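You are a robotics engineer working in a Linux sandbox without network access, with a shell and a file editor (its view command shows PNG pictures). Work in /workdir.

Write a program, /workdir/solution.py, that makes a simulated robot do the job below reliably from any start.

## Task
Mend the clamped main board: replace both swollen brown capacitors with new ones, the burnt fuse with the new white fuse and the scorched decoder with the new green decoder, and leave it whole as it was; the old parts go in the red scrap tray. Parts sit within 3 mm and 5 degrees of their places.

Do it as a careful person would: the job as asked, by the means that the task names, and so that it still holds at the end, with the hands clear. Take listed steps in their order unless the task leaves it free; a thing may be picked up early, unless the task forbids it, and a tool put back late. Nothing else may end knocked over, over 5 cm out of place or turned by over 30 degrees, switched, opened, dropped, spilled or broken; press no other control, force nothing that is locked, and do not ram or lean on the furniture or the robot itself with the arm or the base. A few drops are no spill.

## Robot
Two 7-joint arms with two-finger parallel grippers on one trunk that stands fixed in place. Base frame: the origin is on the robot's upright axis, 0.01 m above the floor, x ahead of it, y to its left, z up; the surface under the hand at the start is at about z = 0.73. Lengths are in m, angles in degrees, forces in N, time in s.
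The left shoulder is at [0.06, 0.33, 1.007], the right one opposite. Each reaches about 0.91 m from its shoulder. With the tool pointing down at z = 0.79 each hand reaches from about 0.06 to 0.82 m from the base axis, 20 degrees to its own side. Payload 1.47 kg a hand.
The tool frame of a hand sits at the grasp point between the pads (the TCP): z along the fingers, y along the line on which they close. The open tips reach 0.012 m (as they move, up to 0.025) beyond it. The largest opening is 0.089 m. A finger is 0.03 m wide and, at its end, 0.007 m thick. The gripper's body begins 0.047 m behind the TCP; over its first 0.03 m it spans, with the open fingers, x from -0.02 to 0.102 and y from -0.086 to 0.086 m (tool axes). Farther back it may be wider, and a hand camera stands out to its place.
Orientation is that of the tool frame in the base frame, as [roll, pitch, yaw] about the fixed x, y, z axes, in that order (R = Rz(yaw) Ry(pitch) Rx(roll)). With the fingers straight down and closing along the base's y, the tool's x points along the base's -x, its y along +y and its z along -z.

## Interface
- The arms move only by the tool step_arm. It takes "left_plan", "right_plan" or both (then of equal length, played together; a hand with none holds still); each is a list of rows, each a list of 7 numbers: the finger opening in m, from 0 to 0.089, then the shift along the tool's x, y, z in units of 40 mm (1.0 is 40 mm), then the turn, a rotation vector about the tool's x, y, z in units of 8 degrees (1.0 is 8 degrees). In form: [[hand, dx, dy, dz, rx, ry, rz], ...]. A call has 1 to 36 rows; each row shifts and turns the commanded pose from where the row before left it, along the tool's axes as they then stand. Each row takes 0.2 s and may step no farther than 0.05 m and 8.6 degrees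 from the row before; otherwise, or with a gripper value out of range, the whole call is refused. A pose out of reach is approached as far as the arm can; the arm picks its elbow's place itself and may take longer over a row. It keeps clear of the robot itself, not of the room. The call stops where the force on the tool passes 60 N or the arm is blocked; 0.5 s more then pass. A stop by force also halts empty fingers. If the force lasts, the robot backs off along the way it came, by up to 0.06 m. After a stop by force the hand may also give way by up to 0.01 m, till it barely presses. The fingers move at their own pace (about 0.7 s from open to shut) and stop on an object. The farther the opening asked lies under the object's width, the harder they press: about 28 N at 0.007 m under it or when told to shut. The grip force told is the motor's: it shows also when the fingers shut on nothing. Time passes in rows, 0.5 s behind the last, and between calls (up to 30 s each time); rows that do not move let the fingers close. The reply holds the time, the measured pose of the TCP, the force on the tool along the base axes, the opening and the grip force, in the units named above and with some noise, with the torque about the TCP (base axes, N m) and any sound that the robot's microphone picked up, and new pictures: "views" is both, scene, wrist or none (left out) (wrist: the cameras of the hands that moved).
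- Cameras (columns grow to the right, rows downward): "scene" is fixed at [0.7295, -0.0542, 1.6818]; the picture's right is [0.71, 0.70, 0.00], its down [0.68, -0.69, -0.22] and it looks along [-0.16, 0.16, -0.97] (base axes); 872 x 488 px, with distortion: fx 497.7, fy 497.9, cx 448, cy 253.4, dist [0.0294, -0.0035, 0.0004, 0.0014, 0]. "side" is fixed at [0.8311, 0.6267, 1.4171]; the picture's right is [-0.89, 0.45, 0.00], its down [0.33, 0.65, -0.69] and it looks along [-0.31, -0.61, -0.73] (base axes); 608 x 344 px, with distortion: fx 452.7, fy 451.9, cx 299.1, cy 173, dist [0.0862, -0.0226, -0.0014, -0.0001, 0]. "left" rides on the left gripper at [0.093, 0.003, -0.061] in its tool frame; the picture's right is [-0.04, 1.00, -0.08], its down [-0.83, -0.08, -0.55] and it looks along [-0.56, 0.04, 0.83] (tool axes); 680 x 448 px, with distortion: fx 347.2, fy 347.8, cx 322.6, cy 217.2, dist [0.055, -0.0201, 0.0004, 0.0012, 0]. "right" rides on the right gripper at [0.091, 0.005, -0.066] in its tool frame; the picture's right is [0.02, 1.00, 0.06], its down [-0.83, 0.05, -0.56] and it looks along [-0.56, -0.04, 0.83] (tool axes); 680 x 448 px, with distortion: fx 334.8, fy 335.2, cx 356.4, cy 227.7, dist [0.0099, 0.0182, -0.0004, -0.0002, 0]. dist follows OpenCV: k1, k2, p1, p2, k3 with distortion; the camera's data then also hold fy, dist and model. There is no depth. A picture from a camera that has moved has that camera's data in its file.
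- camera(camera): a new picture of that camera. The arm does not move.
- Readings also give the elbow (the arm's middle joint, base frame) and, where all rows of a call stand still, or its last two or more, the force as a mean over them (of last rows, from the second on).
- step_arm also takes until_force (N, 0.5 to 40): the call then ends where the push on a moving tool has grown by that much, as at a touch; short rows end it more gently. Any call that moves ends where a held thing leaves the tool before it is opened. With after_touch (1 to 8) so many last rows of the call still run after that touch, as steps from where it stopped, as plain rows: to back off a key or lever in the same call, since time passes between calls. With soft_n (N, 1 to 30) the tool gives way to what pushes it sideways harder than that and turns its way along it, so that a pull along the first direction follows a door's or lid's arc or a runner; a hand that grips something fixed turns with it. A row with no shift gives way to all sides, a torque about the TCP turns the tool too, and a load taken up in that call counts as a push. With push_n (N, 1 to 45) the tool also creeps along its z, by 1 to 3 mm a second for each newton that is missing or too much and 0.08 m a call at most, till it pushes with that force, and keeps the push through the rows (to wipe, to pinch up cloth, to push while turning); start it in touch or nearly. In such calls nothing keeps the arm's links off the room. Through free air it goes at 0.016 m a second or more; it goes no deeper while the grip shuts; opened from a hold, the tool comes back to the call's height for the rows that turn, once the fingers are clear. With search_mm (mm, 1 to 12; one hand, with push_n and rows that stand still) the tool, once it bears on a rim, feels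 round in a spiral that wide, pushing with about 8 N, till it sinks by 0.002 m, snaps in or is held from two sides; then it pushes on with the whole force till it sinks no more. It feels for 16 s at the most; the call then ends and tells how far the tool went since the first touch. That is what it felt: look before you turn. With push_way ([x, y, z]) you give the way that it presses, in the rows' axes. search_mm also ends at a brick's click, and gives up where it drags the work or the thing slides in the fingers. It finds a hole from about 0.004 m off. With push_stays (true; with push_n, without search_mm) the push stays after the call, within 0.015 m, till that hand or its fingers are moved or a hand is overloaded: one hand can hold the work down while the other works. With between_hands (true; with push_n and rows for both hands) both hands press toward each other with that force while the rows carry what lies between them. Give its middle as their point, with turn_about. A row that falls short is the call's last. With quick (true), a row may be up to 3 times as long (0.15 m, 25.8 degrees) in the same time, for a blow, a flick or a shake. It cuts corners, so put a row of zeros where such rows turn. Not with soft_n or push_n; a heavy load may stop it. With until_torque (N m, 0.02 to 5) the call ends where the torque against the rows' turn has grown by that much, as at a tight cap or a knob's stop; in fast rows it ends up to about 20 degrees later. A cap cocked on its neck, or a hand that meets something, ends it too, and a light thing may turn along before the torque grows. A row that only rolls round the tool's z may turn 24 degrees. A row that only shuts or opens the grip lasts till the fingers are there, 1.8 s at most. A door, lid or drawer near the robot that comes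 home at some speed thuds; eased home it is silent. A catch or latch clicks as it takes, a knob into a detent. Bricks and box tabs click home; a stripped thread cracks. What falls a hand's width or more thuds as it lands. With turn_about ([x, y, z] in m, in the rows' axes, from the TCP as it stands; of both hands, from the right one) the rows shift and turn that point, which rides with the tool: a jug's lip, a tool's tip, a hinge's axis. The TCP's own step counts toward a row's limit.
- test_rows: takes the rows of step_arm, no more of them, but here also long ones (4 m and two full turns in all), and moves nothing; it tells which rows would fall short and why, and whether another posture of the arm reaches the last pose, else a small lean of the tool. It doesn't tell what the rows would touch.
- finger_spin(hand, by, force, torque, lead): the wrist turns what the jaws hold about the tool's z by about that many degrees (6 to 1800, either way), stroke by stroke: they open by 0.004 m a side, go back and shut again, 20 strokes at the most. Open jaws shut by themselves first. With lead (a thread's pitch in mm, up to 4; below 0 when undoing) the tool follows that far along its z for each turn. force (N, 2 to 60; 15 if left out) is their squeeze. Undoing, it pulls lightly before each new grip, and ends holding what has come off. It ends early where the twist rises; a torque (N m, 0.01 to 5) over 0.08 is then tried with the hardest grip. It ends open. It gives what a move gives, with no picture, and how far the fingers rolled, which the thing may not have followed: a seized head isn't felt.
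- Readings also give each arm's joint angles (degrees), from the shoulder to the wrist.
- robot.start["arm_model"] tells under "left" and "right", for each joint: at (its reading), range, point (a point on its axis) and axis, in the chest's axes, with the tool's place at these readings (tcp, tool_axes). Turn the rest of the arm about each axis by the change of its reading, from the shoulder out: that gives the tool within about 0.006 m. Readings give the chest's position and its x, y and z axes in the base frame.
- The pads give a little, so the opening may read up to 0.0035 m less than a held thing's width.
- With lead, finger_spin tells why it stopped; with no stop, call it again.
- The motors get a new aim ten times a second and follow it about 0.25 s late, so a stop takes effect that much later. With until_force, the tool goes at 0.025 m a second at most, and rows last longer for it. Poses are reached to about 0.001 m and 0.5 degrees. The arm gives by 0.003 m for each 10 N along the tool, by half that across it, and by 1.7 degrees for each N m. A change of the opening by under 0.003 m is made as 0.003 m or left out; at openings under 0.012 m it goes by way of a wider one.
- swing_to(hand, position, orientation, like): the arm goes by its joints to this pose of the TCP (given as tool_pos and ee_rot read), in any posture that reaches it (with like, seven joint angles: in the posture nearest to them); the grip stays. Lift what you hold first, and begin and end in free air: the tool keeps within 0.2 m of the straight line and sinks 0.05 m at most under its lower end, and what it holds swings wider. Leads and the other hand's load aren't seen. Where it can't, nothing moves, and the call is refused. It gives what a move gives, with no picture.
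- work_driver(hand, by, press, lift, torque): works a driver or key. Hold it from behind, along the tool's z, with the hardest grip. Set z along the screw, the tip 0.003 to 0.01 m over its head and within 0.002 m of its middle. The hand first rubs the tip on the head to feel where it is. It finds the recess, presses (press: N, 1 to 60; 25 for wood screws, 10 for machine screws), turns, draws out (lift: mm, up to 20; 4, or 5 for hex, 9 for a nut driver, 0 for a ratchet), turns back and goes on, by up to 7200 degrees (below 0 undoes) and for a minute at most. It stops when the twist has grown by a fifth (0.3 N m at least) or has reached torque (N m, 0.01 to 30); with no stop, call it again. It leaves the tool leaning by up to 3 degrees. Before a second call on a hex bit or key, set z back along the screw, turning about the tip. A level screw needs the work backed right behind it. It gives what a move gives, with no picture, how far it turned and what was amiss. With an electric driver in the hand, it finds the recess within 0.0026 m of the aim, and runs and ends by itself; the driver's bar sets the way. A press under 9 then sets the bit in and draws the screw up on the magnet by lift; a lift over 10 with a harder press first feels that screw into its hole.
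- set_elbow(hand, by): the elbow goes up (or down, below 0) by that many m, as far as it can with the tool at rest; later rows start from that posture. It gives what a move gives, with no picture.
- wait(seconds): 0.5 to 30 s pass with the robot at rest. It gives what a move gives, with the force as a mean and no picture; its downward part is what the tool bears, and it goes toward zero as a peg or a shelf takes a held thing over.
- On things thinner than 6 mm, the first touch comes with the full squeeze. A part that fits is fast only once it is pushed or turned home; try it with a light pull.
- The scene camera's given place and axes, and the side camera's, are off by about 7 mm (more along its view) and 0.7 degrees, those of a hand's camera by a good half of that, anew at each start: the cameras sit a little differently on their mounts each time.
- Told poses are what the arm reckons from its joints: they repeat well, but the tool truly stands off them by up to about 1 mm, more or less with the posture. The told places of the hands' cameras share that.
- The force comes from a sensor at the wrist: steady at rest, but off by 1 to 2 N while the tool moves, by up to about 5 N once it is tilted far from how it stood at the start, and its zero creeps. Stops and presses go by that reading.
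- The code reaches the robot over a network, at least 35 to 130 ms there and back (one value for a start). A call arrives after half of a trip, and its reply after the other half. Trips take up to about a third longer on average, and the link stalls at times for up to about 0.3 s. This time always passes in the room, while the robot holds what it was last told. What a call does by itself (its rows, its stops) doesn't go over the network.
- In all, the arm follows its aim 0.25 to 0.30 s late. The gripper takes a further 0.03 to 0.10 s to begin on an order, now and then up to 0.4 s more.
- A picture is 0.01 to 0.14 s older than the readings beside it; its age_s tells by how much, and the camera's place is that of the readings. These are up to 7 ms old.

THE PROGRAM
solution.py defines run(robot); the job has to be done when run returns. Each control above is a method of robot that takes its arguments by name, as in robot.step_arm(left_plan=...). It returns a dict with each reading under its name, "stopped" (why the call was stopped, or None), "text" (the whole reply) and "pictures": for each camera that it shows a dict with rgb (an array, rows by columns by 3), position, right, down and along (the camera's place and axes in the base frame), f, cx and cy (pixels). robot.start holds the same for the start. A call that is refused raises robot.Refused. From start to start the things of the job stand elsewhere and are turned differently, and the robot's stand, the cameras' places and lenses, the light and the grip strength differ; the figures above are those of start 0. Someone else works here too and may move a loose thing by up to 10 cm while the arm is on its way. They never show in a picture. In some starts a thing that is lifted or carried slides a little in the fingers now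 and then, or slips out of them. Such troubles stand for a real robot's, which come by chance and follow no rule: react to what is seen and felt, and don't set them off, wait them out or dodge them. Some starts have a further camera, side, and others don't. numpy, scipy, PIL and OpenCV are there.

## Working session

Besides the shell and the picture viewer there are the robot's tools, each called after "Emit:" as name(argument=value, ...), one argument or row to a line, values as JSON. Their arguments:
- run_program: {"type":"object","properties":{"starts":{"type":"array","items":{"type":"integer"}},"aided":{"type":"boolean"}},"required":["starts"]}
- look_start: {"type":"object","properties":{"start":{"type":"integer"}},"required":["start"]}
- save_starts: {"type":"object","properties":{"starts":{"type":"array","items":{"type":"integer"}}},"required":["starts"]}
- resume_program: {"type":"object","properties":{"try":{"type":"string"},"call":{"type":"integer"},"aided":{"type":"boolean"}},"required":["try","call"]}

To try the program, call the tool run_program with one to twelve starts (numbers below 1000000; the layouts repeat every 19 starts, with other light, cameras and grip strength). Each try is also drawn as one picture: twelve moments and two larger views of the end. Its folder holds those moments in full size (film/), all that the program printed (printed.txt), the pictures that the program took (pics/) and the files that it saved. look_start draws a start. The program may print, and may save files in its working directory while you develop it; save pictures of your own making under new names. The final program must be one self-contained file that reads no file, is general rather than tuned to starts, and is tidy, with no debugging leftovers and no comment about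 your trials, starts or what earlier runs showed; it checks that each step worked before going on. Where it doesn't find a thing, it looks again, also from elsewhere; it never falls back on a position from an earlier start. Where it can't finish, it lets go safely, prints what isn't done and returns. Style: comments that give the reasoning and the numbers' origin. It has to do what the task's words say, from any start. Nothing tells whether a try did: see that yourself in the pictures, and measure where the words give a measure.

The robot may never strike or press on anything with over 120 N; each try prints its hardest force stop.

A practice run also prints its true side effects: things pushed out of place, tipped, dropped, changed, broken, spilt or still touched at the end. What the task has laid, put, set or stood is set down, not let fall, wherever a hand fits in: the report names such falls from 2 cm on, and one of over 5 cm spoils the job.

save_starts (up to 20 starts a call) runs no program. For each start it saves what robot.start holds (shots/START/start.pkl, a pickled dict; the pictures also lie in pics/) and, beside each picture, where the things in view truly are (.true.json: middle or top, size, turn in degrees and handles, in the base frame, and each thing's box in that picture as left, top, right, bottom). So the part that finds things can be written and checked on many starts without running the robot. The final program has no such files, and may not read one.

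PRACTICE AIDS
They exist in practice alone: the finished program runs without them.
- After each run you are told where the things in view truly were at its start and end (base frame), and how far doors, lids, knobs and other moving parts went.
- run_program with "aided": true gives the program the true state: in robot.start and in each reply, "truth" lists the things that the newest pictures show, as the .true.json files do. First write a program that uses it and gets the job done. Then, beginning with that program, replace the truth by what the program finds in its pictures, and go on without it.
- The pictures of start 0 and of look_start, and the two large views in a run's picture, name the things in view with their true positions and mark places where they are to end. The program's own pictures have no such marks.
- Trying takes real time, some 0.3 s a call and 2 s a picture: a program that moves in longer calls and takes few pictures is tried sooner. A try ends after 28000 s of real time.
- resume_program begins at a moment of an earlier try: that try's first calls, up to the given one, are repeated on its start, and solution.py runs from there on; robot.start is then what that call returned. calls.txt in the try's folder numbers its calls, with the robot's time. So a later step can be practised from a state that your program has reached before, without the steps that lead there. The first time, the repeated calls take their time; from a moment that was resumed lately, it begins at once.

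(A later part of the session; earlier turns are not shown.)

```bash
cd /workdir && cat src/b2_parts.py src/b3_bench.py
```

```text
# ---------------------------------------------------------------- the parts
# All things of the job share one scale k, which is measured on the board. The sizes here are in mm
# at k = 1, read off close-up pictures. A part's frame lies at its body's middle and is parallel to
# the board's when the part is seated.

class Grip:
    """A hand's pose on a part, the part's width between the pads, and a cost: lower is better."""

    def __init__(self, t, width, cost):
        self.t, self.width, self.cost = t, width, cost
        self.around = []        # boxes that the open fingers have to pass

    def on(self, t):
        return Grip(t @ self.t, self.width, self.cost)

    def up(self):
        """The steepest way up in the plane of the pads."""
        return unit(Z - self.t[:3, 1] * self.t[2, 1])

    def clear(self, boxes, play):
        """Whether the hand is free, both shut on the part and open by that much more."""
        return hand_clear(self.t, self.width + play, self.around + boxes) and hand_clear(self.t, self.width, boxes)


class Kind:
    """A kind of part."""

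    PRONG_LENGTH = 5.1
    lying = pose()          # turns it onto its side, with its longest extent along x
    prongs = ()             # pins or tabs as (x, size along x, size along y); they key it to its socket
    round = False           # whether it may roll about its long axis
    yaw_step, tilts = 180, (0, -10, 10, -20, 20, -30, 30)      # of a hand that holds it at its seat

    def __init__(self, name, tone):
        self.name, self.tone = name, tone
        self.size = np.ptp(self.body, axis=0)
        self.footprint = np.abs(self.lying[:3, :3] @ self.size)
        self.solid = np.vstack([self.body] + [np.array([x * MM, 0, -self.size[2] / 2 - self.PRONG_LENGTH * MM])
                                              for x, _, _ in self.prongs])

    def box(self, t, k):
        return Box(t, -k * (self.size / 2 + bool(self.prongs) * self.PRONG_LENGTH * MM * Z), k * self.size / 2)

    def outlines(self, view, place, k, behind=()):
        return [Outline(view, self.body * k, self.tone, place, 0.8, behind)]

    def marks(self, view, place, t, k):
        """More outlines for a part near pose t, once it is known which way round it is: its prongs."""
        bottom, body = -self.size[2] / 2 / MM, Box(t, -k * self.size / 2, k * self.size / 2)
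        return [Outline(view, k * block((x - size_x / 2, -size_y / 2, bottom - self.PRONG_LENGTH),
                                        (x + size_x / 2, size_y / 2, bottom)), white, place, 1, [body])
                for x, size_x, size_y in self.prongs]

    def roll(self, view, t, k):
        """The turn about its own axis that its outline leaves open; none if it is not round."""
        return pose()

    def doubt(self, view, t, k):
        """How much a view over the board speaks against pose t, apart from the edges."""
        return 0

    def refine(self, views, t, k, behind, spread, reaches=(5, 3, 2)):
        """The pose near t that fits the views best, and its support."""
        outlines = [outline for view in views for outline in self.outlines(view, lambda x: moved(t, x), k, behind)]
        x, support = fit(outlines, spread, reaches)
        return moved(t, x), support

    def spot(self, rgb, seen, points, k, count):
        """Likely poses of such parts in a level map, as (score, pose); 1 is a clear find. Gaps as wide
        as a capacitor's stripe are closed. A patch that is far too big or runs off the map is cloth."""
        step = np.linalg.norm(points[0, 1, :2] - points[0, 0, :2])
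        likeness = ndimage.grey_closing(ramp(self.tone(rgb), 0.25, 0.55) * seen, round(0.01 / step))
        patches = ndimage.label(np.pad(likeness > 0.3, 5, constant_values=True))[0]
        areas = np.bincount(patches.ravel())[patches] * (patches > 0) * step ** 2
        likeness *= areas[5:-5, 5:-5] < 4 * np.prod(self.footprint[:2] * k)
        return [(score / 0.6, t @ self.lying)
                for score, t in best_rectangles(likeness, points, self.footprint[:2] * k, count=count)]

    def seat_grips(self, k):
        """The ways to hold the part by its top as it goes in or out, in the part's frame."""
        for depth, tilt, yaw in itertools.product(self.depths, self.tilts, range(0, 360, self.yaw_step)):
            attitude = pointing_down(yaw, tilt)
            width = k * np.ptp(self.body @ attitude[:3, 1])
            yield Grip(placed(attitude, tip(width) * Z, (k * self.size[2] / 2 - depth * MM) * Z), width,
                       abs(tilt) / 25 + (self.depths[0] - depth) / 4)

    def flatness(self, t):
        """1 for a part that lies on its side, 0 for one that stands on end or on edge."""
        length, _, thickness = (t @ inverse(self.lying))[2, :3]
        return np.sqrt(max(1 - length ** 2, 0)) if self.round else abs(thickness)

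    def rest_frame(self, t):
        """For a loose part: z upward as far as its shape allows, and x along its longer side."""
        axes = list((t @ inverse(self.lying))[:3, :3].T)
        if self.round and self.flatness(t) > 0.7:
            up = Z - axes[0] * axes[0][2]
        else:
            up = axes.pop(np.abs(axes)[:, 2].argmax())
        return frame(up * up[2], np.cross(up * up[2], axes[0]), t[:3, 3])

    def extent(self, t, k):
        """The box round a loose part, prongs included."""
        corners = apply(inverse(self.rest_frame(t)) @ t, self.solid * k)
        return Box(self.rest_frame(t), corners.min(0), corners.max(0))

    def loose_grip(self, box, yaw, tilt=0, roll=0, slide=0.0, raised=0.0, skew=0):
        """A grip on a loose part with that extent. The middle of the tips, or with a tilt their lower
        corner, lies `slide` from its middle toward the camera, and `reach` less `raised` below it."""
        across, width = pointing_down(yaw + skew, 0, roll), 2 * box.half[1 - yaw // 90 % 2]
        hand = placed(across @ turn(Y, tilt), lowest_point(width, tilt), apply(across, [slide, 0, self.reach * MM - raised]))
        return Grip(box.t @ hand, width, (abs(tilt) + abs(roll) + 3 * abs(skew)) / 40 + (abs(slide) + 3 * raised) / 0.02)

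    def any_grips(self, t, k, skews=(0,), places=5):
        """All ways to lift a loose part, at so many places along it; its prongs, or a fuse's ends, give the
        poorest hold. Pads that close askew turn the part to suit them, if it fits between them when open."""
        box = self.extent(t, k)
        for yaw, skew, tilt, raised in itertools.product((0, 90, 180, 270), skews, (0, -20, -10, 10, 20, 40), (0, 0.5, 0.8)):
            farthest = max(box.half[yaw // 90 % 2] - 6 * MM + (0 if tilt else FINGER_HALF_WIDTH - MM), 0)
            rolls = (0, -15, 15, -30, 30) if self.round and self.flatness(t) > 0.7 and not yaw % 180 else (0,)
            for roll, slide in itertools.product(rolls, np.unique(np.linspace(-farthest, farthest, places))):
                grip = self.loose_grip(box, yaw, tilt, roll, slide, raised * self.reach * MM, skew)
                grip.cost += 1.5 * (abs(grip.t[:3, 1] @ t[:3, 2 if self.prongs else 0]) > 0.7)
                if self.flatness(t) < 0.7:
                    grip.cost -= 8 * max(self.flatness(hand @ inverse(grip.t) @ t) for hand in leans(grip.t))
                grip.around = [box] if skew else []
                yield grip

    def ready_grips(self, t, k):
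        """The grips on a loose part from which it can be fitted. A part with prongs is held by the
        11 mm next to them, prongs to the camera, which leaves its top to the other hand."""
        box = self.extent(t, k)
        yaw = 90 * round(heading(-t[:3, 2] @ box.t[:3, :3]) / 90)
        slide = k * (self.size[2] - self.PRONG_LENGTH * MM) / 2 - 10.5 * MM + FINGER_HALF_WIDTH
        return [self.loose_grip(box, yaw, 0, roll, slide) for roll in ((0, -15, 15) if self.round else (0,))]


class Capacitor(Kind):
    body = np.vstack([drum(7.6, -11.4, 11.4), drum(8.25, -10.75, 10.75)])
    lying, round, prongs = turn(Y, 90), True, ((-3.8, 1, 3), (3.8, 3, 1))
    yaw_step, depths, reach, entry = 30, (14.5, 12), 7, 2.9
    TOP = 11.6      # the level of its bare metal top, which is 13 mm across

    def marks(self, view, place, t, k):
        """The glossy sleeve mirrors the fingers beside it, but the top's edge is always sharp."""
        facing = unit(apply(inverse(t), view.t[:3, 3]))[2] > 0.3
        return [Outline(view, drum(6.5, self.TOP, self.TOP) * k, white, place)] * int(facing)

    def roll(self, view, t, k):
        """The least turn that lays its axes on the cross that is scored in its top."""
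        angles = np.arange(-45, 315, 0.5)
        spokes = np.array([(r * np.cos(a), r * np.sin(a), self.TOP) for r in np.linspace(2, 4.5, 6)
                           for a in np.radians(angles)])
        middles = grid(pose(), 1.2, 1.2, 0.3).reshape(-1, 1, 3)
        rgb = view.colours(view.project(apply(t, (middles + spokes) * k * MM)))
        darkness = dark(rgb).reshape(len(middles), -1, 180).mean(1)       # the four arms are summed
        lines = -ndimage.gaussian_filter1d(darkness, 14, order=2, mode="wrap")
        return turn(Z, angles[lines.max(0).argmax()])


class Decoder(Kind):
    body, lying, prongs = block((-15, -3, -8.4), (15, 3, 8.4)), turn(X, 90), ((-4.3, 13.6, 1.2), (9, 5.2, 1.2))
    depths, reach, entry = (12, 9), 2.6, 2.2
    dot = drum(1.13, 8.4, 8.4) - 12 * MM * X

    def marks(self, view, place, t, k):
        """The white dot on its top, and that top's edges, fix its pitch."""
        marks = super().marks(view, place, t, k)
        if unit(apply(inverse(t), view.t[:3, 3]))[2] > 0.3:
            marks += [Outline(view, self.dot * k, white, place),
                      Outline(view, block((-15, -3, 8.4), (15, 3, 8.4)) * k, self.tone, place, 1)]
        return marks


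class Cover(Kind):
    body = block((-22.75, -15.9, -13.35), (22.75, 15.9, 13.35))
    yaw_step, depths, reach, entry = 90, (18,), 8, 2.3

    def flatness(self, t):
        """Only the right way up will do."""
        return (1 + t[2, 2]) / 2

    def refine(self, views, t, k, behind, spread, reaches=(5, 3, 2)):
        """Its upright sides may mirror the ground, so that only its uppermost face has clear edges."""
        face = self.body[np.argsort(self.body @ t[2, :3])[4:]] * k
        outlines = [Outline(view, face, self.tone, lambda x: moved(t, x), 1, behind) for view in views]
        x, support = fit(outlines, spread, reaches)
        whole = super().refine(views, t, k, behind, spread, reaches)
        return whole if whole[1] > support - 0.1 else (moved(t, x), support)


class Fuse(Kind):
    body, round, reach, entry = apply(turn(Y, 90), drum(2.25, -12, 12)), True, 2.0, 3.3
    barrel = apply(turn(Y, 90), drum(2.3, -7, 7))

    def outlines(self, view, place, k, behind=()):
        """The barrel has a colour of its own; the end caps mirror their surroundings."""
        return [Outline(view, self.barrel * k, self.tone, place, 0.3, behind),
                Outline(view, self.body * k, self.tone, place, 1, behind)]

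    def doubt(self, view, t, k):
        """The fingers hide most of its edges, but where the green board shows, it cannot be."""
        axis = apply(t, np.outer(np.linspace(-0.46, 0.46, 24), k * self.size * X))
        return 2 * np.mean(ramp(green(view.colours(view.project(axis))), 0.3, 0.6) * view.sees(axis))

    def spot(self, rgb, seen, points, k, count):
        """It may differ little from the table, but nothing else there is a short thin bar."""
        found = best_rectangles(self.tone(rgb) - 0.7 * red(rgb), points, self.footprint[:2] * k, ridge_score,
                                ndimage.binary_erosion(seen, iterations=3), count)
        return [(score / 0.3, t) for score, t in found]

    def ready_grips(self, t, k, deeper=0.0):
        """The clips are closer together than a finger is wide, so only a finger's corner fits. Its
        edges rise at 40 and 50 degrees, so it sits 1.3 mm off the middle to clear both clips alike."""
        return [self.loose_grip(self.extent(t, k), yaw, 40, 0, -1.3 * MM, -deeper) for yaw in (0, 180)]

    def seat_grips(self, k):
        """In the clips there is no ground right under it, so the fingers can take a safer hold."""
        return self.ready_grips(pose(), k, 0.7 * MM)


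CAPACITOR, OLD_CAPACITOR = Capacitor("new capacitor", blue), Capacitor("swollen capacitor", dark)
DECODER, OLD_DECODER = Decoder("new decoder", green), Decoder("scorched decoder", dark)
FUSE, OLD_FUSE = Fuse("new fuse", white), Fuse("burnt fuse", dark)
COVER = Cover("shield cover", white)
NEW_PARTS = (CAPACITOR, DECODER, FUSE)


def measure_loose(kind, views, guess, k, behind):
    """A loose part's pose and its support. A stripe or a neighbour may have misled the first guess,
    or the part may stand on end or lean on something, so while it fits badly, such poses are tried,
    and then edges are sought farther off. The later a pose is tried, the less likely it is."""
    flat, starts, fits = kind.rest_frame(guess), [guess], []
    turns = [(turn(Z, yaw), 0) for yaw in (25, -25, 90)] + [(pose(), aside) for aside in (3, -3)]
    turns += [(turn(Z, yaw) @ turn(axis, angle), 0) for angle in (90, 25, -25, 55, -55) for yaw in (0, 90)
              for axis in ((Y,) if kind.round else (X, Y))]
    for turned, aside in turns:
        t = flat @ shift(aside * MM * Y) @ turned @ kind.lying
        starts.append(shift(k * (np.ptp(kind.body @ t[2, :3]) - np.ptp(kind.body @ guess[2, :3])) / 2 * Z) @ t)
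    for farther, start in itertools.product(((), (20, 14)), starts):
        t, support = kind.refine(views, start, k, behind, (4, 4, 3, 5, 5, 10), (*farther, 8, 5, 3, 2, 2))
        depth = -min(box.distance(apply(t, 0.8 * k * kind.body)).min() for box in behind)
        support -= 0.5 * ramp(depth, 2.5 * MM, 5.5 * MM)        # it cannot reach into what stands there
        fits.append((support - 0.025 * np.sqrt(len(fits)), t, support))
        if support > 0.87:
            break
    return max(fits, key=lambda found: found[0])[1:]


def keying_evidence(kind, view, t, k):
    """How well a picture shows the prongs, and a capacitor's stripe and top, where pose t puts them."""
    eye, bottom, evidence = apply(inverse(t), view.t[:3, 3]), -kind.size[2] / 2 / MM, 0
    across = unit(np.cross(Z, eye))
    pixel = np.linalg.norm(eye) / view.lens[0, 0] / k / MM

    def colours(points, behind=()):
        points = apply(t, np.asarray(points) * k * MM)
        return view.colours(view.project(points)), view.sees(points, behind)

    body = [Box(t, -k * kind.size / 2, k * kind.size / 2)]
    for x, size_x, size_y in kind.prongs:       # each prong has two long edges
        half = (abs(across[0]) * size_x + abs(across[1]) * size_y) / 2
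        line = np.linspace((x, 0, bottom - 1.5), (x, 0, bottom - 4.5), 6)
        for side in (-across, across):
            (inner, outer), seen = colours([line + side * max(half - 1.5 * pixel, 0),
                                            line + side * (half + 1.5 * pixel)], body)
            contrast = seen.all(0) @ np.log((inner + 15) / (outer + 15)) / len(line)
            evidence += min(np.sqrt(np.mean(contrast ** 2)), 0.8)
    if kind is DECODER and unit(eye)[2] > 0.3:      # the dot is brighter than the top's other end
        (dot, plain), seen = colours([kind.dot / MM * [side, 1, 1] for side in (1, -1)])
        evidence += seen.all() * np.clip(np.median(white(dot) - white(plain)), -0.8, 0.8)
    if kind is CAPACITOR:
        # The pale stripe lies on the -x side and is 45 degrees wide. Unlike glare, it has sharp borders.
        for side in (-1, 1):
            outs = np.array([turn(Z, 180 + side * angle)[:3, 0] for angle in np.linspace(16.5, 28.5, 5)])
            lines = np.array([outs * 8.25 + z * Z for z in range(-9, 8, 2)])
            (inner, outer), seen = colours([lines - side * across * 1.2 * pixel, lines + side * across * 1.2 * pixel])
            seen = seen.all((0, 2))
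            step = np.max(seen @ np.log((inner[..., 0] + 15) / (outer[..., 0] + 15))) / max(seen.sum(), 1)
            facing = outs[2] @ unit(eye * [1, 1, 0])
            evidence += ramp(facing, 0.3, 0.55) * ramp(seen.sum(), 0, 4) * (2 * ramp(step, 0.1, 0.4) - 1)
        ring = drum(1, 0, 0)[:36] / MM
        rgb, seen = colours([ring * 8.25 + z * Z for z in range(-9, 10, 3)])
        seen &= ring @ unit(eye * [1, 1, 0]) > 0.35
        end, end_seen = colours(ring * 4 + kind.TOP * np.sign(eye[2]) * Z)
        if abs(eye[2]) > 0.25 * np.linalg.norm(eye) and seen.any() and end_seen.any():
            # In red light the metal top is brighter than the blue sleeve; the underside is not.
            metal = np.log((np.median(end[end_seen, 0]) + 15) / (np.percentile(rgb[seen, 0], 30) + 15))
            evidence += np.sign(eye[2]) * (ramp(metal, 0, 0.5) - 0.5)
    return evidence


def key_turn(kind, sightings, k, step=10):
    """The turn of a part within its own outline that the sightings (view, pose) bear out best."""
    turns = (turn(X, end) @ turn(Z, roll) for end in (0, 180) for roll in range(0, 360, step if kind.round else 180))
    return max(turns, key=lambda turned: sum(keying_evidence(kind, view, t @ turned, k) for view, t in sightings))


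# ---------------------------------------------------------------- the bench

class Seat:
    """A place on the board: the kinds that come out of it and go into it, and their middle in mm."""

    def __init__(self, old, new, place):
        self.old, self.new, self.place = old, new, np.array(place) * MM
        self.holds = old
        self.tight = False      # whether an arm was too weak to pull its part out
        self.unsure = False     # whether a part may have slipped into it unseen


class Bench:
    """What is known of the things on the table. The board's frame lies in the middle of its top,
    with x toward the shield cover; the mat's likewise, with x toward the tray."""

    PLATE = block((-76, -45.8, -0.5), (76, 45.8, 0))
    TRAY_FLOOR, MAT_TOP, TABLE_TOP = -16.8, -19.2, -25.35
    CLAMP = (((-80, -50, MAT_TOP), (80, 50, -12)), ((-76, -46, -12), (76, 46, 0)))
    FITTINGS = (((-21, 10, 0), (-7, 24, 2.5)), ((32, -44, 0), (68, -25, 11)),                     # chip, jacks
                ((-58, -26, 0), (-42, -17, 5.5)), ((-58, 18, 0), (-42, 27, 5.5)),                 # sockets
                ((21, 10, 0), (52, 17, 5.5)))
    CLIPS = (((-15.5, -34.2, 0), (-9.3, -25.8, 11)), ((5.3, -34.2, 0), (11.5, -25.8, 11)))
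    MAT = ((-250, -79.5, TABLE_TOP - MAT_TOP), (250, 79.5, 0))
    HOLDERS = (((-187.5, 36, 0), (-172.5, 44, 8.4)), ((-141.5, 36, 0), (-126.5, 44, 8.4)),        # pink, fixed to the mat
               ((-193.2, -21, 0), (-188.8, -9, 8.4)), ((-175.2, -21, 0), (-170.8, -9, 8.4)),
               ((-142.5, -22.2, 0), (-114.5, -15.8, 8.4)))
    TRAY = np.array([51.5, 43.5, 22]) * MM     # half its length and width, and its height

    def __init__(self):
        # Until the survey, only the height counts: the table is at about 0.73 and the clamp 3 cm high.
        self.board, self.k = shift((0.6, 0, 0.77)), 1.28
        self.capacitors = [Seat(OLD_CAPACITOR, CAPACITOR, (-50.3, y, 16.9)) for y in (22.8, -21.3)]
        self.fuse = Seat(OLD_FUSE, FUSE, (-2.2, -29.1, 7.4))
        self.decoder = Seat(OLD_DECODER, DECODER, (36.1, 13.65, 13.9))
        self.cover = Seat(COVER, COVER, (36.1, 13.65, 13.65))
        self.seats = [*self.capacitors, self.fuse, self.decoder, self.cover]
        self.mat = self.tray = self.tray_size = self.board_print = self.cover_print = None
        self.loose = []      # (kind, pose) of the parts that were last seen lying about

    def level(self, height):
        return self.board[2, 3] + height * self.k * MM

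    def boxes(self, t, corners):
        return [Box(t, *np.multiply(pair, self.k * MM)) for pair in corners]

    def seated(self, seat):
        return self.board @ shift(seat.place * self.k)

    def on_board(self, but=()):
        """All that stands on the board, but for some seats' parts. The fuse's grips are made to fit its clips."""
        boxes = self.boxes(self.board, self.FITTINGS + self.CLIPS * (self.fuse not in but))
        return boxes + [seat.holds.box(self.seated(seat), self.k) for seat in self.seats if seat.holds and seat not in but]

    def tray_walls(self):
        x, y, z = self.tray_size
        return [Box(self.tray, (s * x, s * y, 0), corner) for s in (-1, 1)
                for corner in ((s * (x - 4 * MM), -s * y, z), (-s * x, s * (y - 4 * MM), z))]

    def fixtures(self, but=()):
        """All that stands on the mat."""
        boxes = self.boxes(self.board, self.CLAMP) + self.on_board(but)
        return boxes if self.mat is None else boxes + self.boxes(self.mat, self.HOLDERS) + self.tray_walls()

    def obstacles(self, margin=0.0, but=()):
        """All that a hand must keep off, widened by the margin, but for some seats' parts."""
        boxes = [Box(shift(self.level(self.TABLE_TOP) * Z), (-2, -2, -1), (2, 2, 0))] + self.fixtures(but)
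        if self.mat is not None:
            boxes += self.boxes(self.mat, [self.MAT])
        boxes += [kind.extent(t, self.k) for kind, t in self.loose]
        return [box.widened(margin) for box in boxes]

    def has_room(self, box):
        """Whether a box stays out of the mat and what stands on it, as far as their places are known."""
        points = box.surface(0.005)
        return all(other.distance(points).min() > -1.5 * MM for other in self.fixtures() + self.boxes(self.mat, [self.MAT]))

    def off_mat(self, points):
        return beyond(self.mat, np.multiply(self.MAT[1][:2], self.k * MM), points)

    def over_board(self, points, margin=0.0):
        return beyond(self.board, self.PLATE.max(0)[:2] * self.k, points) < margin

    def in_tray(self, points):
        return beyond(self.tray, self.tray_size[:2], points) < -4 * MM

    def cluttered(self, points):
        """Where colour alone does not single out a part: on or by the board, and in the tray."""
        return self.over_board(points, 0.025) | self.in_tray(points)

    def onto_ground(self, points):
        height = np.select([self.over_board(points), self.in_tray(points), self.off_mat(points) < 0],
                           [0, self.TRAY_FLOOR, self.MAT_TOP], self.TABLE_TOP)
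        return points * [1, 1, 0] + np.multiply.outer(self.level(height), Z)

    def laid_flat(self, kind, t):
        """The pose of a part that lies flat on the ground under pose t."""
        middle = self.onto_ground(t[:3, 3]) + kind.footprint[2] * self.k / 2 * Z
        return pose(turn(Z, heading(kind.rest_frame(t)[:3, 0])), middle) @ kind.lying

    def samples(self, view):
        """Samples of the mat's colour and of the table's in a view."""
        points = self.onto_ground(grid(self.mat, 0.45, 0.3, 0.01))
        rgb, seen = view.ground(points, self.fixtures())
        return [rgb[seen & ~self.in_tray(points) & (side * self.off_mat(points) > 0)] for side in (-1, 1)]

    def balance(self, view):
        """The gains that give the mat its usual bluish cast. Warm light would halve a capacitor's blue."""
        mat = np.median([(100, 100, 85), *self.samples(view)[0]], 0)       # with no mat in view, a warm grey
        return np.array([1, 1, 1.07 * mat[:2].max() / mat[2]])

    def plain(self, view, points):
        """Which points show the colour of the mat or of the table, whichever lies under them or beside them."""
        rgb = view.colours(view.project(points))
        mat, table = (resembles(rgb, sample) & (side * self.off_mat(points) > -0.015)
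                      for side, sample in zip((-1, 1), self.samples(view)))
        return (mat | table) & ~self.over_board(points, -5 * MM)

    def bare(self, view, points):
        """Which points of the ground are in sight, and which of them show mere mat or table."""
        seen = view.ground(points, self.fixtures())[1]
        return seen, seen & self.plain(view, points)

    def foreign(self, kind, view, points):
        """Which points may lie in a part of this kind, going by their colour. Tin mirrors any ground."""
        rgb = view.colours(view.project(points))
        hues = {red: red(rgb), green: green(rgb), blue: blue(rgb * self.balance(view))}
        hues_fit = np.all([(value > 0.45) == (hue is kind.tone) for hue, value in hues.items()], 0)
        return hues_fit if kind is COVER else hues_fit & ~self.plain(view, points)

    def shows(self, kind, views, t):
        """Whether the colours in a view bear out a part at pose t. Edges alone are found all over the board."""
        core = Box(t, -0.35 * self.k * kind.size, 0.35 * self.k * kind.size).surface(0.002)
        return max(np.mean(self.foreign(kind, view, core) & view.sees(core)) for view in views) > 0.5

    def spot_loose(self, view, middle, half, step):
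        """The likely new parts in a square of the ground, as (score, kind, pose). A part has bare
        ground round it, unlike a fold of cloth, and what is taken for one part is not used again."""
        ground = self.onto_ground(grid(shift(middle), half, half, step))
        seen, bare = (cv2.blur(np.float32(mask), (int(0.08 / step),) * 2) for mask in self.bare(view, ground))
        taken = [box.widened(1.5 * MM) for box in self.fixtures()] + [Box(self.tray, self.tray_size * [-1, -1, 0], self.tray_size)]
        taken += [kind.box(t, self.k).widened(5 * MM) for kind, t in self.loose if kind is COVER]
        found = []
        for kind, count, gains in ((CAPACITOR, 3, self.balance(view)), (DECODER, 1, 1), (FUSE, 2, 1)):
            points = ground + kind.footprint[2] * self.k / 2 * Z
            rgb, free = view.ground(points, taken)
            for score, t in kind.spot(rgb * gains, free, points, self.k, count):
                at = np.linalg.norm(points - t[:3, 3], axis=-1).argmin()
                if score > 0.4 and bare.flat[at] > 0.5 * seen.flat[at]:
                    found.append((score, kind, t))
                    taken.append(Box(t, -self.k * kind.size * [0.55, 0.55, 0.85], self.k * kind.size * [0.55, 0.55, 0.85]))
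        return found

    def spot_near(self, kind, view, guess):
        """A better guess at a part's pose: the patch of its size near by that is least like the ground.
        Only on open ground can it have rolled far."""
        points = self.onto_ground(grid(shift(guess[:3, 3]), 0.12, 0.12, 0.0012)) + kind.footprint[2] * self.k / 2 * Z
        others = [other.box(t, self.k).widened(3 * MM) for other, t in self.loose if other is not kind]
        seen = np.where(self.over_board(points), *(view.ground(points, boxes + others)[1]
                                                   for boxes in (self.on_board(), self.fixtures())))
        distance = np.linalg.norm((points - guess[:3, 3])[..., :2], axis=-1)
        nearness = ramp(distance, np.where(self.cluttered(points), 0.05, 0.2), 0)
        score, t = best_rectangles(self.foreign(kind, view, points) & seen, points, kind.footprint[:2] * self.k,
                                   allowed=nearness)[0]
        return t @ kind.lying if score > 0.2 else guess

    def spot_tumbled(self, view, guess):
        """The likeliest pose of the cover near a guessed one, from the edges of whichever face is up."""
        ground, found = self.onto_ground(guess[:3, 3]), []
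        for tumbled in (pose(), turn(X, 90), turn(Z, 90) @ turn(Y, 90)):
            size = np.abs(apply(tumbled, COVER.size)) * self.k
            points = grid(shift(ground + size[2] * Z), 0.13, 0.13, 0.001)
            rgb, seen = view.ground(points)
            likely = cv2.blur(np.float32(self.foreign(COVER, view, points) & seen), (25, 25))
            score, t = best_rectangles(np.gradient(np.log(rgb + 20), axis=(1, 0)), points, size[:2], frame_score, likely,
                                       angles=range(0, 180, 4))[0]
            found.append((score, t @ shift(-size[2] / 2 * Z) @ tumbled))
        return max(found, key=lambda option: option[0])[1]

    def spot_fallen(self, kind, view, earlier, earlier_board):
        """Likely poses of a part that has fallen since an earlier picture from the same place. This
        needs no colour of its own, so it also serves for old parts, and on the board or in the tray."""
        ground = self.onto_ground(grid(shift(self.board[:3, 3]), 0.3, 0.5, 0.0012))
        points = ground + kind.footprint[2] * self.k / 2 * Z
        crept = np.where(self.over_board(points)[..., None], apply(earlier_board @ inverse(self.board), points), points)
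        emptied = [seat.old.box(self.seated(seat), self.k) for seat in self.seats if seat.old is kind and not seat.holds]
        (now, seen), (then, seen_then) = view.ground(points, self.on_board() + emptied), earlier.ground(crept)
        now, then = np.log(now + 20), np.log(then + 20)
        now -= np.median(now - then, (0, 1))
        near = np.ones((3, 3))      # the camera comes back to within a pixel
        change = np.maximum(now - cv2.dilate(then, near), cv2.erode(then, near) - now).max(-1)
        found = best_rectangles(ramp(change, 0.06, 0.2) * (seen & seen_then), points, kind.footprint[:2] * self.k, count=3)
        return [t @ kind.lying for score, t in found if score > 0.2]
```

```bash
cd /workdir && cat src/c_arm.py && sed -n 1,180p src/d_job.py
```

```text
# ---------------------------------------------------------------- the arms

class Slipped(Failed):
    """A part of this kind has got away at pose t."""

    def __init__(self, kind, t):
        super().__init__("the %s has slipped away" % kind.name)
        self.kind, self.t = kind, t


class NoWay(Failed):
    """The robot refused a move."""


class Arm:
    """One arm: its kinematics, its readings, its plain moves and its feeling for forces."""

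    FLANGE = 0.097      # from the wrist's last bend to the flange
    RADIUS = 0.05       # of the links
    PLAIN_FORCE = 27

    def __init__(self, robot, name, heard):
        self.robot, self.name = robot, name
        self.heard = heard                      # the sounds since they were last cleared; both arms share them
        self.side = 1 if name == "left" else -1
        model = robot.start["arm_model"][name]
        chest = pose(np.array(robot.start["chest axes"]).T, robot.start["chest position"])
        self.zero, self.limits = np.array(model["at"]), np.array(model["range"])
        self.pivots, self.axes = apply(chest, model["point"]), unit(np.array(model["axis"]) @ chest[:3, :3].T)
        self.tool = chest @ pose(np.array(model["tool_axes"]).T, model["tcp"])
        self.shoulder = self.pivots[0]
        self.load, self.held = None, None       # the kind of part in the hand, and its pose in the tool's frame
        self.level = None                       # the hand's attitude when it took the part
        self.read(robot.start)
        self.aim, self.grip, self.tare = self.at, min(self.width, OPEN), self.force
        self.eye = inverse(self.at) @ View(robot.start["pictures"][name]).t
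        self.eye_correction = np.zeros(6)

    def read(self, reply):
        rotation = Rotation.from_euler("xyz", reply[self.name + "_ee_rot"], degrees=True).as_matrix()
        self.at = pose(rotation, reply[self.name + "_tool_pos"])
        self.force = np.array(reply[self.name + "_force"])
        self.width = reply[self.name + "_grip_width"]
        self.joints = np.array(reply[self.name + "_joint angles"])
        self.heard.update(sound for sound in ("pop", "snap") if sound in str(reply.get("heard")))

    def forward(self, joints):
        """The tool's pose, and each joint's pivot and axis, at these joint angles."""
        t, pivots, axes = pose(), [], []
        for pivot, axis, angle in zip(self.pivots, self.axes, joints - self.zero):
            pivots.append(t[:3, :3] @ pivot + t[:3, 3])
            axes.append(t[:3, :3] @ axis)
            step = turn(axis, angle)
            step[:3, 3] = pivot - step[:3, :3] @ pivot
            t = t @ step
        return t @ self.tool, np.array(pivots), np.array(axes)

    def bones(self, joints):
        """The tool's pose, and points along the middle of the links from the elbow to the flange."""
        t, pivots, axes = self.forward(joints)
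        corners = (pivots[2], pivots[3], pivots[4] - axes[4] * (axes[4] @ (pivots[4] - pivots[3])), pivots[4],
                   pivots[6] - self.FLANGE * t[:3, 2], pivots[6])
        return t, np.vstack([np.linspace(a, b, n) for a, b, n in zip(corners, corners[1:], (2, 2, 9, 2, 3))])

    def solve(self, target, joints):
        """Joint angles for a pose by damped least squares, or None. Joint 3, which swivels the
        elbow, keeps its angle. A radian weighs as much as 0.3 m, about the hand's length."""
        joints = np.array(joints, float)
        for _ in range(25):
            t, pivots, axes = self.forward(joints)
            miss = np.r_[target[:3, 3] - t[:3, 3], 0.3 * t[:3, :3] @ np.radians(turn_between(t, target))]
            if np.linalg.norm(miss) < MM:
                joints[6] = (joints[6] + 180) % 360 - 180
                return joints
            jacobian = np.vstack([np.cross(axes, t[:3, 3] - pivots).T, 0.3 * axes.T])
            jacobian[:, 2] = 0
            step = np.degrees(jacobian.T @ np.linalg.solve(jacobian @ jacobian.T + 1e-4 * np.eye(6), miss))
            joints += step * min(1, 30 / np.abs(step[:6]).max())
            joints[:6] = np.clip(joints[:6], *self.limits[:6].T)
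        return None

    def at_ease(self, joints):
        """Whether short moves are possible all round: every joint 15 degrees off its limits, and the
        elbow neither straight (23 degrees) nor so folded that the hand nears the upper arm (165)."""
        return (joints is not None and 50 < joints[3] < 154
                and np.all((joints > self.limits[:, 0] + 15) & (joints < self.limits[:, 1] - 15)))

    def posture(self, target):
        """An easy posture for a pose, or None. The elbow is up, or swivelled a little if that keeps
        the forearm from rolling over, which would make a wide swing of the way there."""
        wrist = apply(target @ inverse(self.tool), self.pivots[6]) - self.FLANGE * target[:3, 2] - self.shoulder
        if not 0.22 < np.linalg.norm(wrist) < 0.72:     # upper arm 0.298 + forearm 0.351 + wrist offset 0.076
            return None
        for swivel, bend in itertools.product((0, 30, -30), (50, -50)):
            guess = [-self.side * (heading(wrist) + swivel), 30, self.side * swivel, 100, 0, bend, 0]
            joints = self.solve(target, guess)
            if self.at_ease(joints) and abs(joints[4]) < 100:
                return joints
        return None

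    def reaches(self, target):
        return self.posture(target) is not None

    def strain(self, target):
        """A cost for a pose: 1 with the camera turned to the shoulder, at full stretch or folded up."""
        wrist = apply(target, -0.28 * Z) - self.shoulder
        return (1 - unit(wrist[:2]) @ target[:2, 0]) / 2 + ramp(abs(np.linalg.norm(wrist) - 0.51), 0.09, 0.22)

    def rows(self, targets, step):
        """Rows along straight lines through the targets, within the limits of a row."""
        rows, last = [], self.aim
        for target in targets:
            way, spin = target[:3, 3] - last[:3, 3], turn_between(last, target)
            count = int(max(1, np.ceil(np.linalg.norm(way) / step - 1e-6), np.ceil(np.linalg.norm(spin) / 8)))
            for i in range(count):
                axes = blend(last, target, i / count)[:3, :3]
                rows.append([float(v) for v in (self.grip, *(way @ axes / count / 0.04), *(spin / count / 8))])
            last = target
        return rows

    def order(self, control, **arguments):
        """Make a call, take its readings, and give the reason why it was stopped, if it was."""
        try:
            reply = control(**arguments)
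        except self.robot.Refused as refusal:
            raise NoWay("a move of the %s arm was refused (%s)" % (self.name, refusal))
        self.read(reply)
        stopped = reply["stopped"] or ""
        if self.load and (self.width < 2 * MM or "left the tool" in stopped):
            lost, self.load, self.aim = self.load, None, self.at
            raise Slipped(lost, self.at @ self.held)
        return stopped

    def move(self, *targets, step=0.03, loaded=False, **options):
        """Go through the targets on straight lines. True if a touch (until_force) ended the move. One
        that is loaded, that is in touch, may fall short or be stopped: the next begins where it ended."""
        rows = self.rows(targets, step)
        for first in range(0, len(rows), 36):
            stopped = self.order(self.robot.step_arm, **{self.name + "_plan": rows[first:first + 36]}, **options)
            if stopped:
                break
        distance, angle = apart(self.at, targets[-1])
        short = not loaded and (distance > (8 + np.linalg.norm(self.force)) * MM or angle > 6)
        self.aim = self.at if stopped or short else targets[-1]
        touched = "as much as was asked" in stopped
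        if (stopped or short) and not touched and not loaded:
            raise Failed("the %s arm did not get there (%s)" % (self.name, stopped or "out of reach"))
        return touched

    def move_by(self, way, **options):
        return self.move(shift(way) @ self.aim, **options)

    def swing(self, target, joints, halvings=3):
        """Go to a pose by the joints. A swing that the robot refuses is made in halves, and a short
        piece that it still refuses on a straight line."""
        angles = Rotation.from_matrix(target[:3, :3]).as_euler("xyz", degrees=True)
        try:
            stopped = self.order(self.robot.swing_to, hand=self.name, position=target[:3, 3].tolist(),
                                 orientation=angles.tolist(), like=joints.tolist())
        except NoWay:
            if not halvings:
                self.move(target)
                return
            middle = (self.joints + joints) / 2
            self.swing(self.forward(middle)[0], middle, halvings - 1)
            self.swing(target, joints, halvings - 1)
            return
        self.aim = self.at if stopped else target
        if stopped:
            raise Failed("the %s arm was stopped (%s)" % (self.name, stopped))

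    def settle(self, target):
        """Go to a pose exactly. Friction in the joints leaves a plain move a millimetre short; a
        shake that dies away frees them. What error is left is halved, lest it be overcorrected."""
        shake = (0, 1.6, 1.6, -1.2, -1.2, 0.9, 0.9, -0.6, -0.6, 0.3, 0.3, 0)
        for _ in range(4):
            self.move(*[shift(np.full(3, off * MM)) @ target for off in shake], step=0.012)
            error = np.linalg.norm((self.at[:3, 3] - target[:3, 3]) * [1, 1, 0.4])
            if error < 0.5 * MM and apart(self.at, target)[1] < 0.7:
                return
            self.aim = blend(target, self.at, 0.5 if error < 2 * MM else 0.9)

        self.load, self.grip = None, float(min(opening, OPEN))
        self.move(self.aim)

    def close_on(self, kind, t, width):
        """Shut the fingers on a part at pose t. The pads may give by 3.5 mm."""
        opening, self.tare = self.grip, self.force
        self.set_grip(0)
        if abs(self.width - width) > 3.5 * MM:
            self.set_grip(opening)
            raise Failed("the %s hand missed the %s" % (self.name, kind.name))
        self.load, self.held, self.level = kind, inverse(self.at) @ t, self.at
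        self.held[1, 3] = 0      # the pads centre it

    def approach(self, target):
        """Go to a pose on a way that should be free; True if something is met after all."""
        self.tare = self.force
        return self.move(target, until_force=4)

    def touch(self, way):
        """Feel along a way at 10 mm/s; True if something is met. 3 N is just above the error of
        the force while the tool moves."""
        self.tare = self.force
        return self.move_by(way, step=2 * MM, until_force=3)

    def pressure(self):
        return self.force[2] - self.tare[2]

    def give(self):
        """How far the tool yields to a force: 0.7 mm/N, and as the arm turns about its shoulder,
        0.4 mm/N more at right angles to it."""
        out = unit((self.at[:3, 3] - self.shoulder) * [1, 1, 0])
        return (0.7 * np.eye(3) + 0.4 * (np.outer(out, Z) + np.outer(Z, out))) * MM

    def bear(self, force):
        """In touch, press down with that force (or pull, below 0) and not sideways."""
        self.move_by(0.9 * self.give() @ (self.force - self.tare - force * Z), loaded=True)

    def press(self, force):
        """Bear down harder. From 27 N on the tool lags so far behind a plain move that the arm soon
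        counts as blocked, so there the robot's own push does it, along the way that the arm has given.
        That may count as blocked too, but only at its end, so it is given time to reach the force."""
        if force < self.PLAIN_FORCE:
            self.bear(force)
            return
        for gentler in (12, 21):
            if self.pressure() < gentler - 4:
                self.bear(gentler)
        lag, before = self.aim[:3, 3] - self.at[:3, 3], max(self.pressure(), 10)
        rows = self.rows([self.aim] * int(max(8, 5 + (force - before) / 2)), 1)
        stopped = self.order(self.robot.step_arm, **{self.name + "_plan": rows},
                             push_n=float(np.clip(-force * unit(lag)[2], 1, 45)),
                             push_way=(unit(lag) @ self.aim[:3, :3]).tolist())
        self.aim = self.at if stopped else shift(lag * self.pressure() / before) @ self.at

    def push_in(self, home, sink, catches_above=1.0):
        """In touch, press down by 2 N more at a time, until there is a snap, plain moves can do no more or
        the tool has sunk so far under its home. It is steered to stay over that place, lest it push
        the part over, but yields to what guides the part. Only half of the arm's sideways give is
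        allowed for, as the part may give instead. While it may be caught on a rim, it is wiggled."""
        for step in range(26):
            height = self.at[2, 3] - home[2]
            if "snap" in self.heard or self.pressure() > self.PLAIN_FORCE - 2 or height < -sink:
                break
            steer = 0.7 * (home - self.at[:3, 3]) + 0.25 * MM * (self.force - self.tare) - 1.1 * self.give() @ Z
            self.move_by([*steer[:2], -1.6 * MM], loaded=True)
            if step % 5 == 1 and height > catches_above:
                self.wiggle()

    def relax(self):
        """Take the force off, as far as it can be felt."""
        for _ in range(4):
            self.bear(0)
            if np.linalg.norm(self.force - self.tare) < 2.5:
                break
        self.aim = self.at

    def wiggle(self):
        """In touch, circle twice by a millimetre, so that friction lets prongs slide into their slots."""
        circle = [shift(apply(turn(Z, angle), MM * X)) @ self.aim for angle in range(0, 720, 60)]
        self.move(*circle, self.aim, loaded=True)



# ---------------------------------------------------------------- moving about and looking

HOVER = 0.045       # clears the tallest parts on the board, which stand 37 mm high
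ROOM = 0.02         # what a travelling arm keeps free round itself
DETOURS = ((0, 0), (0.03, 0.02), (0, 0.07), (0.06, 0.04), (0.02, 0.14), (0.1, 0.08), (0.16, 0.14))     # up, aside
PLAY = 0.014        # open fingers leave 7 mm on each side of a part


class OutOfSight(Failed):
    """No hand gets its camera over a place."""


class Workplace:
    """The two arms over the bench: getting about, and finding where things are."""

    def __init__(self, robot):
        self.robot, self.bench, self.heard = robot, Bench(), set()
        self.arms = [Arm(robot, name, self.heard) for name in ("left", "right")]
        self.stock = None       # a picture from before the present step, and the board's pose in it
        self.blocked = []       # poses that a hand could not get to, because its fingers met something

    def other(self, arm):
        return self.arms[arm is self.arms[0]]

    def nearest(self, point):
        return min(self.arms, key=lambda arm: np.linalg.norm(point - arm.shoulder))

    def load_boxes(self, arm):
        return [arm.load.box(arm.at @ arm.held, self.bench.k)] if arm.load else []

    def skin(self, arm):
        """Points on a hand and on what it holds, in the tool's frame."""
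        load = [arm.load.box(arm.held, self.bench.k).surface(0.008)] if arm.load else []
        return np.vstack([hand_skin(round(arm.width, 3)), *load])

    def park(self, arm):
        """Out of the cameras' way and the other arm's: in front of its shoulder, a hand's length up."""
        place = pose(pointing_down(0), (0.35, arm.side * 0.38, 0.97))
        if apart(arm.aim, place)[0] > 0.01:
            self.travel(arm, place, alone=False)

    def room(self, arm, postures):
        """How far an arm in these postures stays from the things on the bench, and from the other arm."""
        other, skin = self.other(arm), self.skin(arm)
        tools, bones = zip(*map(arm.bones, postures))
        skin, bones = np.vstack([apply(t, skin) for t in tools]), np.vstack(bones)
        low = skin[skin[:, 2] < self.bench.level(0) + 0.06]
        near = skin[np.linalg.norm(skin - apply(other.at, -0.1 * Z), axis=1) < 0.25]
        hand, links = hand_boxes(other.at, other.width) + self.load_boxes(other), other.bones(other.joints)[1]
        return np.array([min(box.distance(low).min(initial=1) for box in self.bench.obstacles()),
                         min(*(box.distance(near).min(initial=1) for box in hand),
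                             *(box.distance(bones).min() - arm.RADIUS for box in hand),
                             cdist(skin, links).min() - arm.RADIUS, cdist(bones, links).min() - 2 * arm.RADIUS)])

    def lack(self, arm, postures, wanted=ROOM):
        """By how much an arm in these postures has less room than is wanted."""
        return np.maximum(wanted - self.room(arm, postures), 0).sum()

    def exits(self, arm, t, joints):
        """The ways from a pose into free air, as (length, lack of room, poses, last posture). Each
        rises, fully or just off the work, and then goes on upward and to the arm's own side."""
        lift = max(0, self.bench.level(0) + HOVER + ROOM - apply(t, self.skin(arm))[:, 2].min())
        home = unit((arm.shoulder + 0.3 * X - t[:3, 3]) * [1, 1, 0])
        wanted = np.minimum(self.room(arm, [joints]) - 2 * MM, ROOM)
        for first, (higher, aside) in itertools.product(sorted({lift, min(lift, 0.012)}, reverse=True), DETOURS):
            poses = [shift(first * Z) @ t, shift((lift + higher) * Z + aside * home) @ t]
            corner, last = (arm.solve(target, joints) for target in poses)
            if corner is not None and last is not None and min(corner[3], last[3]) > 35:      # elbow not straight
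                yield higher + aside, self.lack(arm, [(joints + corner) / 2, *np.linspace(corner, last, 4)], wanted), poses, last

    def travel(self, arm, target, alone=True):
        """Go to a pose in free air: up, across by the joints, and down, by the shortest way that has
        room; a millimetre of room is worth 5 cm of way. Unless both hands work together, the other parks."""
        if alone:
            self.park(self.other(arm))
        here, there, joints = arm.solve(arm.aim, arm.joints), arm.solve(target, arm.joints), arm.posture(target)
        if joints is None:
            raise Failed("a place is out of the %s arm's reach" % arm.name)
        if here is None:
            here = arm.joints
        distance, angle = apart(arm.aim, target)
        if distance < 0.15 and angle < 25 and arm.at_ease(there) and not self.lack(arm, np.linspace(here, there, 6), 4 * MM):
            arm.move(target)
            return
        ups = [*self.exits(arm, arm.aim, here), (0.5, 0, [arm.aim], here)]       # a stretched arm cannot rise
        downs = [*self.exits(arm, target, joints), (0.5, 0, [target], joints)]
        ways = sorted(((a[0] + b[0] + 50 * (a[1] + b[1]), a, b) for a in ups for b in downs), key=lambda way: way[0])
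        best = (50 * 1.5 * ROOM, None, None)
        for cost, up, down in ways[:60]:
            if cost < best[0]:
                cost += 50 * self.lack(arm, np.linspace(up[3], down[3], 12)[1:-1])
                best = min(best, (cost, up, down), key=lambda way: way[0])
        _, up, down = best
        if up is None:
            raise NoWay("no way was found for the %s arm" % arm.name)
        if apart(arm.aim, up[2][-1])[0] > 4 * MM:
            arm.move(*up[2])
        arm.swing(down[2][-1], down[3])
        if apart(arm.aim, target)[0] > 0.1 * MM:
            arm.move(down[2][0], target)

    def look(self, arm=None):
        """A picture from a hand's camera, or from the scene camera. The former also tells where the
        hand has come to rest since its last readings."""
        name = arm.name if arm else "scene"
        picture = self.robot.camera(camera=name)["pictures"][name]
        if arm:
            arm.at = View(picture).t @ inverse(arm.eye)
        hands = [box for a in self.arms for box in hand_boxes(a.at, a.width)[:-2 if a is arm else None]]
        return View(picture, hands, arm.eye_correction if arm else np.zeros(6))

    def look_at(self, arm, point, distance, yaw=0, tilt=34):
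        """A picture with the point a little above its middle, clear of the fingers. At a tilt of 34
        degrees the camera looks straight down; what is too far or near for that is viewed at a slant."""
        boxes = self.bench.obstacles()
        for slant, share, farther in itertools.product((0, -10, 10, -20, 20, -30, 30), (1, 0.7, 0.4, 0), (1, 1.2)):
            attitude = pointing_down(heading(point - arm.shoulder) + yaw * share, tilt + slant)
            target = placed(attitude, apply(arm.eye, np.array([0, -0.15, 1]) * distance * farther), point)
            if hand_clear(target, arm.width, boxes, 0.045 if arm.load else 0.02) and arm.reaches(target):
                self.travel(arm, target)
                return self.look(arm)
        raise OutOfSight("a place could not be viewed")

    def watch(self, arm, point):
        """Post the other hand so that its camera sees a point below this hand from the side, where
        this hand's own camera cannot tell near from high. If it cannot get there, one camera has to do."""
        watcher, options = self.other(arm), []
        boxes = self.bench.obstacles() + hand_boxes(arm.at, arm.width)
        busy = boxes + [box for z in (-0.02, 0.03) for box in hand_boxes(shift(z * Z) @ arm.at, arm.width + PLAY)]
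        sides = unit([0.75 * Z + side * arm.at[:3, 1] for side in (-1, 1)])       # just under the hand's links
        for yaw, tilt, roll, aside, distance in itertools.product(range(-90, 91, 30), (-15, 10, 35, 60), (0, 25, -25, 45, -45),
                                                                  (0, 0.45, -0.45), (0.17, 0.2, 0.24)):
            attitude = pointing_down(heading(point - watcher.shoulder) + yaw, tilt, roll)
            t = placed(attitude, apply(watcher.eye, unit([aside, -0.25, 1]) * distance), point)
            eye = apply(t, watcher.eye[:3, 3])
            askew = np.arccos((sides @ unit(eye - point)).max())
            options.append((2 * askew + watcher.strain(t) + 8 * distance + abs(roll) / 200, t, eye))
        posts = (t for _, t, eye in sorted(options, key=lambda option: option[0])
                 if not any(box.widened(4 * MM).between(eye, point) for box in boxes if box.distance(point) > 6 * MM)
                 and hand_clear(t, watcher.width, busy, ROOM) and watcher.reaches(t)
                 and self.room(watcher, [watcher.posture(t)])[1] > 2 * ROOM)
        for t in itertools.islice(posts, 0, 15, 3):
            with suppress(Failed):
                self.travel(watcher, t, alone=False)
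                return

    def spot_board(self, view, middle, half):
        """Take the board's rough place from the biggest green rectangle in a view, if there is one.
        The grey cover and the brown capacitors tell its ends apart."""
        bench = self.bench
        points = grid(shift([*middle[:2], bench.level(0)]), half, half, 0.004)
        rgb, seen = view.ground(points)
        score, t = best_rectangles(ramp(green(rgb), 0.3, 0.6) * seen, points, np.ptp(bench.PLATE, axis=0)[:2] * bench.k,
                                   angles=range(0, 180, 3))[0]
        if score < 0.4:
            return False
        tops = np.vstack([grid(shift(seat.place + seat.old.size[2] / 2 * Z), *seat.old.size[:2] / 2, 0.003).reshape(-1, 3)
                          for seat in (*bench.capacitors, bench.cover)]) * bench.k
        if bench.board_print is None:
            bench.board = min((t, t @ turn(Z, 180)), key=lambda t: green(view.colours(view.project(apply(t, tops)))).mean())
        else:
            bench.board = min((t, t @ turn(Z, 180)), key=lambda t: apart(t, bench.board)[1])
        return True

    def find_board(self, arm):
        """Find the board roughly and give a picture of it from above."""
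        ahead = np.array([0.6, 0, self.bench.level(0)])      # the middle of what both arms reach
        for first_look in (self.look, lambda: self.look_at(arm, ahead, 0.38)):
            if self.spot_board(first_look(), ahead, 0.4):
                view = self.look_at(arm, self.bench.board[:3, 3], 0.27)
                if self.spot_board(view, self.bench.board[:3, 3], 0.2):
                    return view
        raise Failed("the main board was not found")

    def calibrate(self, arm):
        """Find how the camera truly sits on a hand, together with the board's pose and scale: the
        hand's own fingers and the board's outline must fit in pictures from all sides."""
        bench, shots = self.bench, []
```

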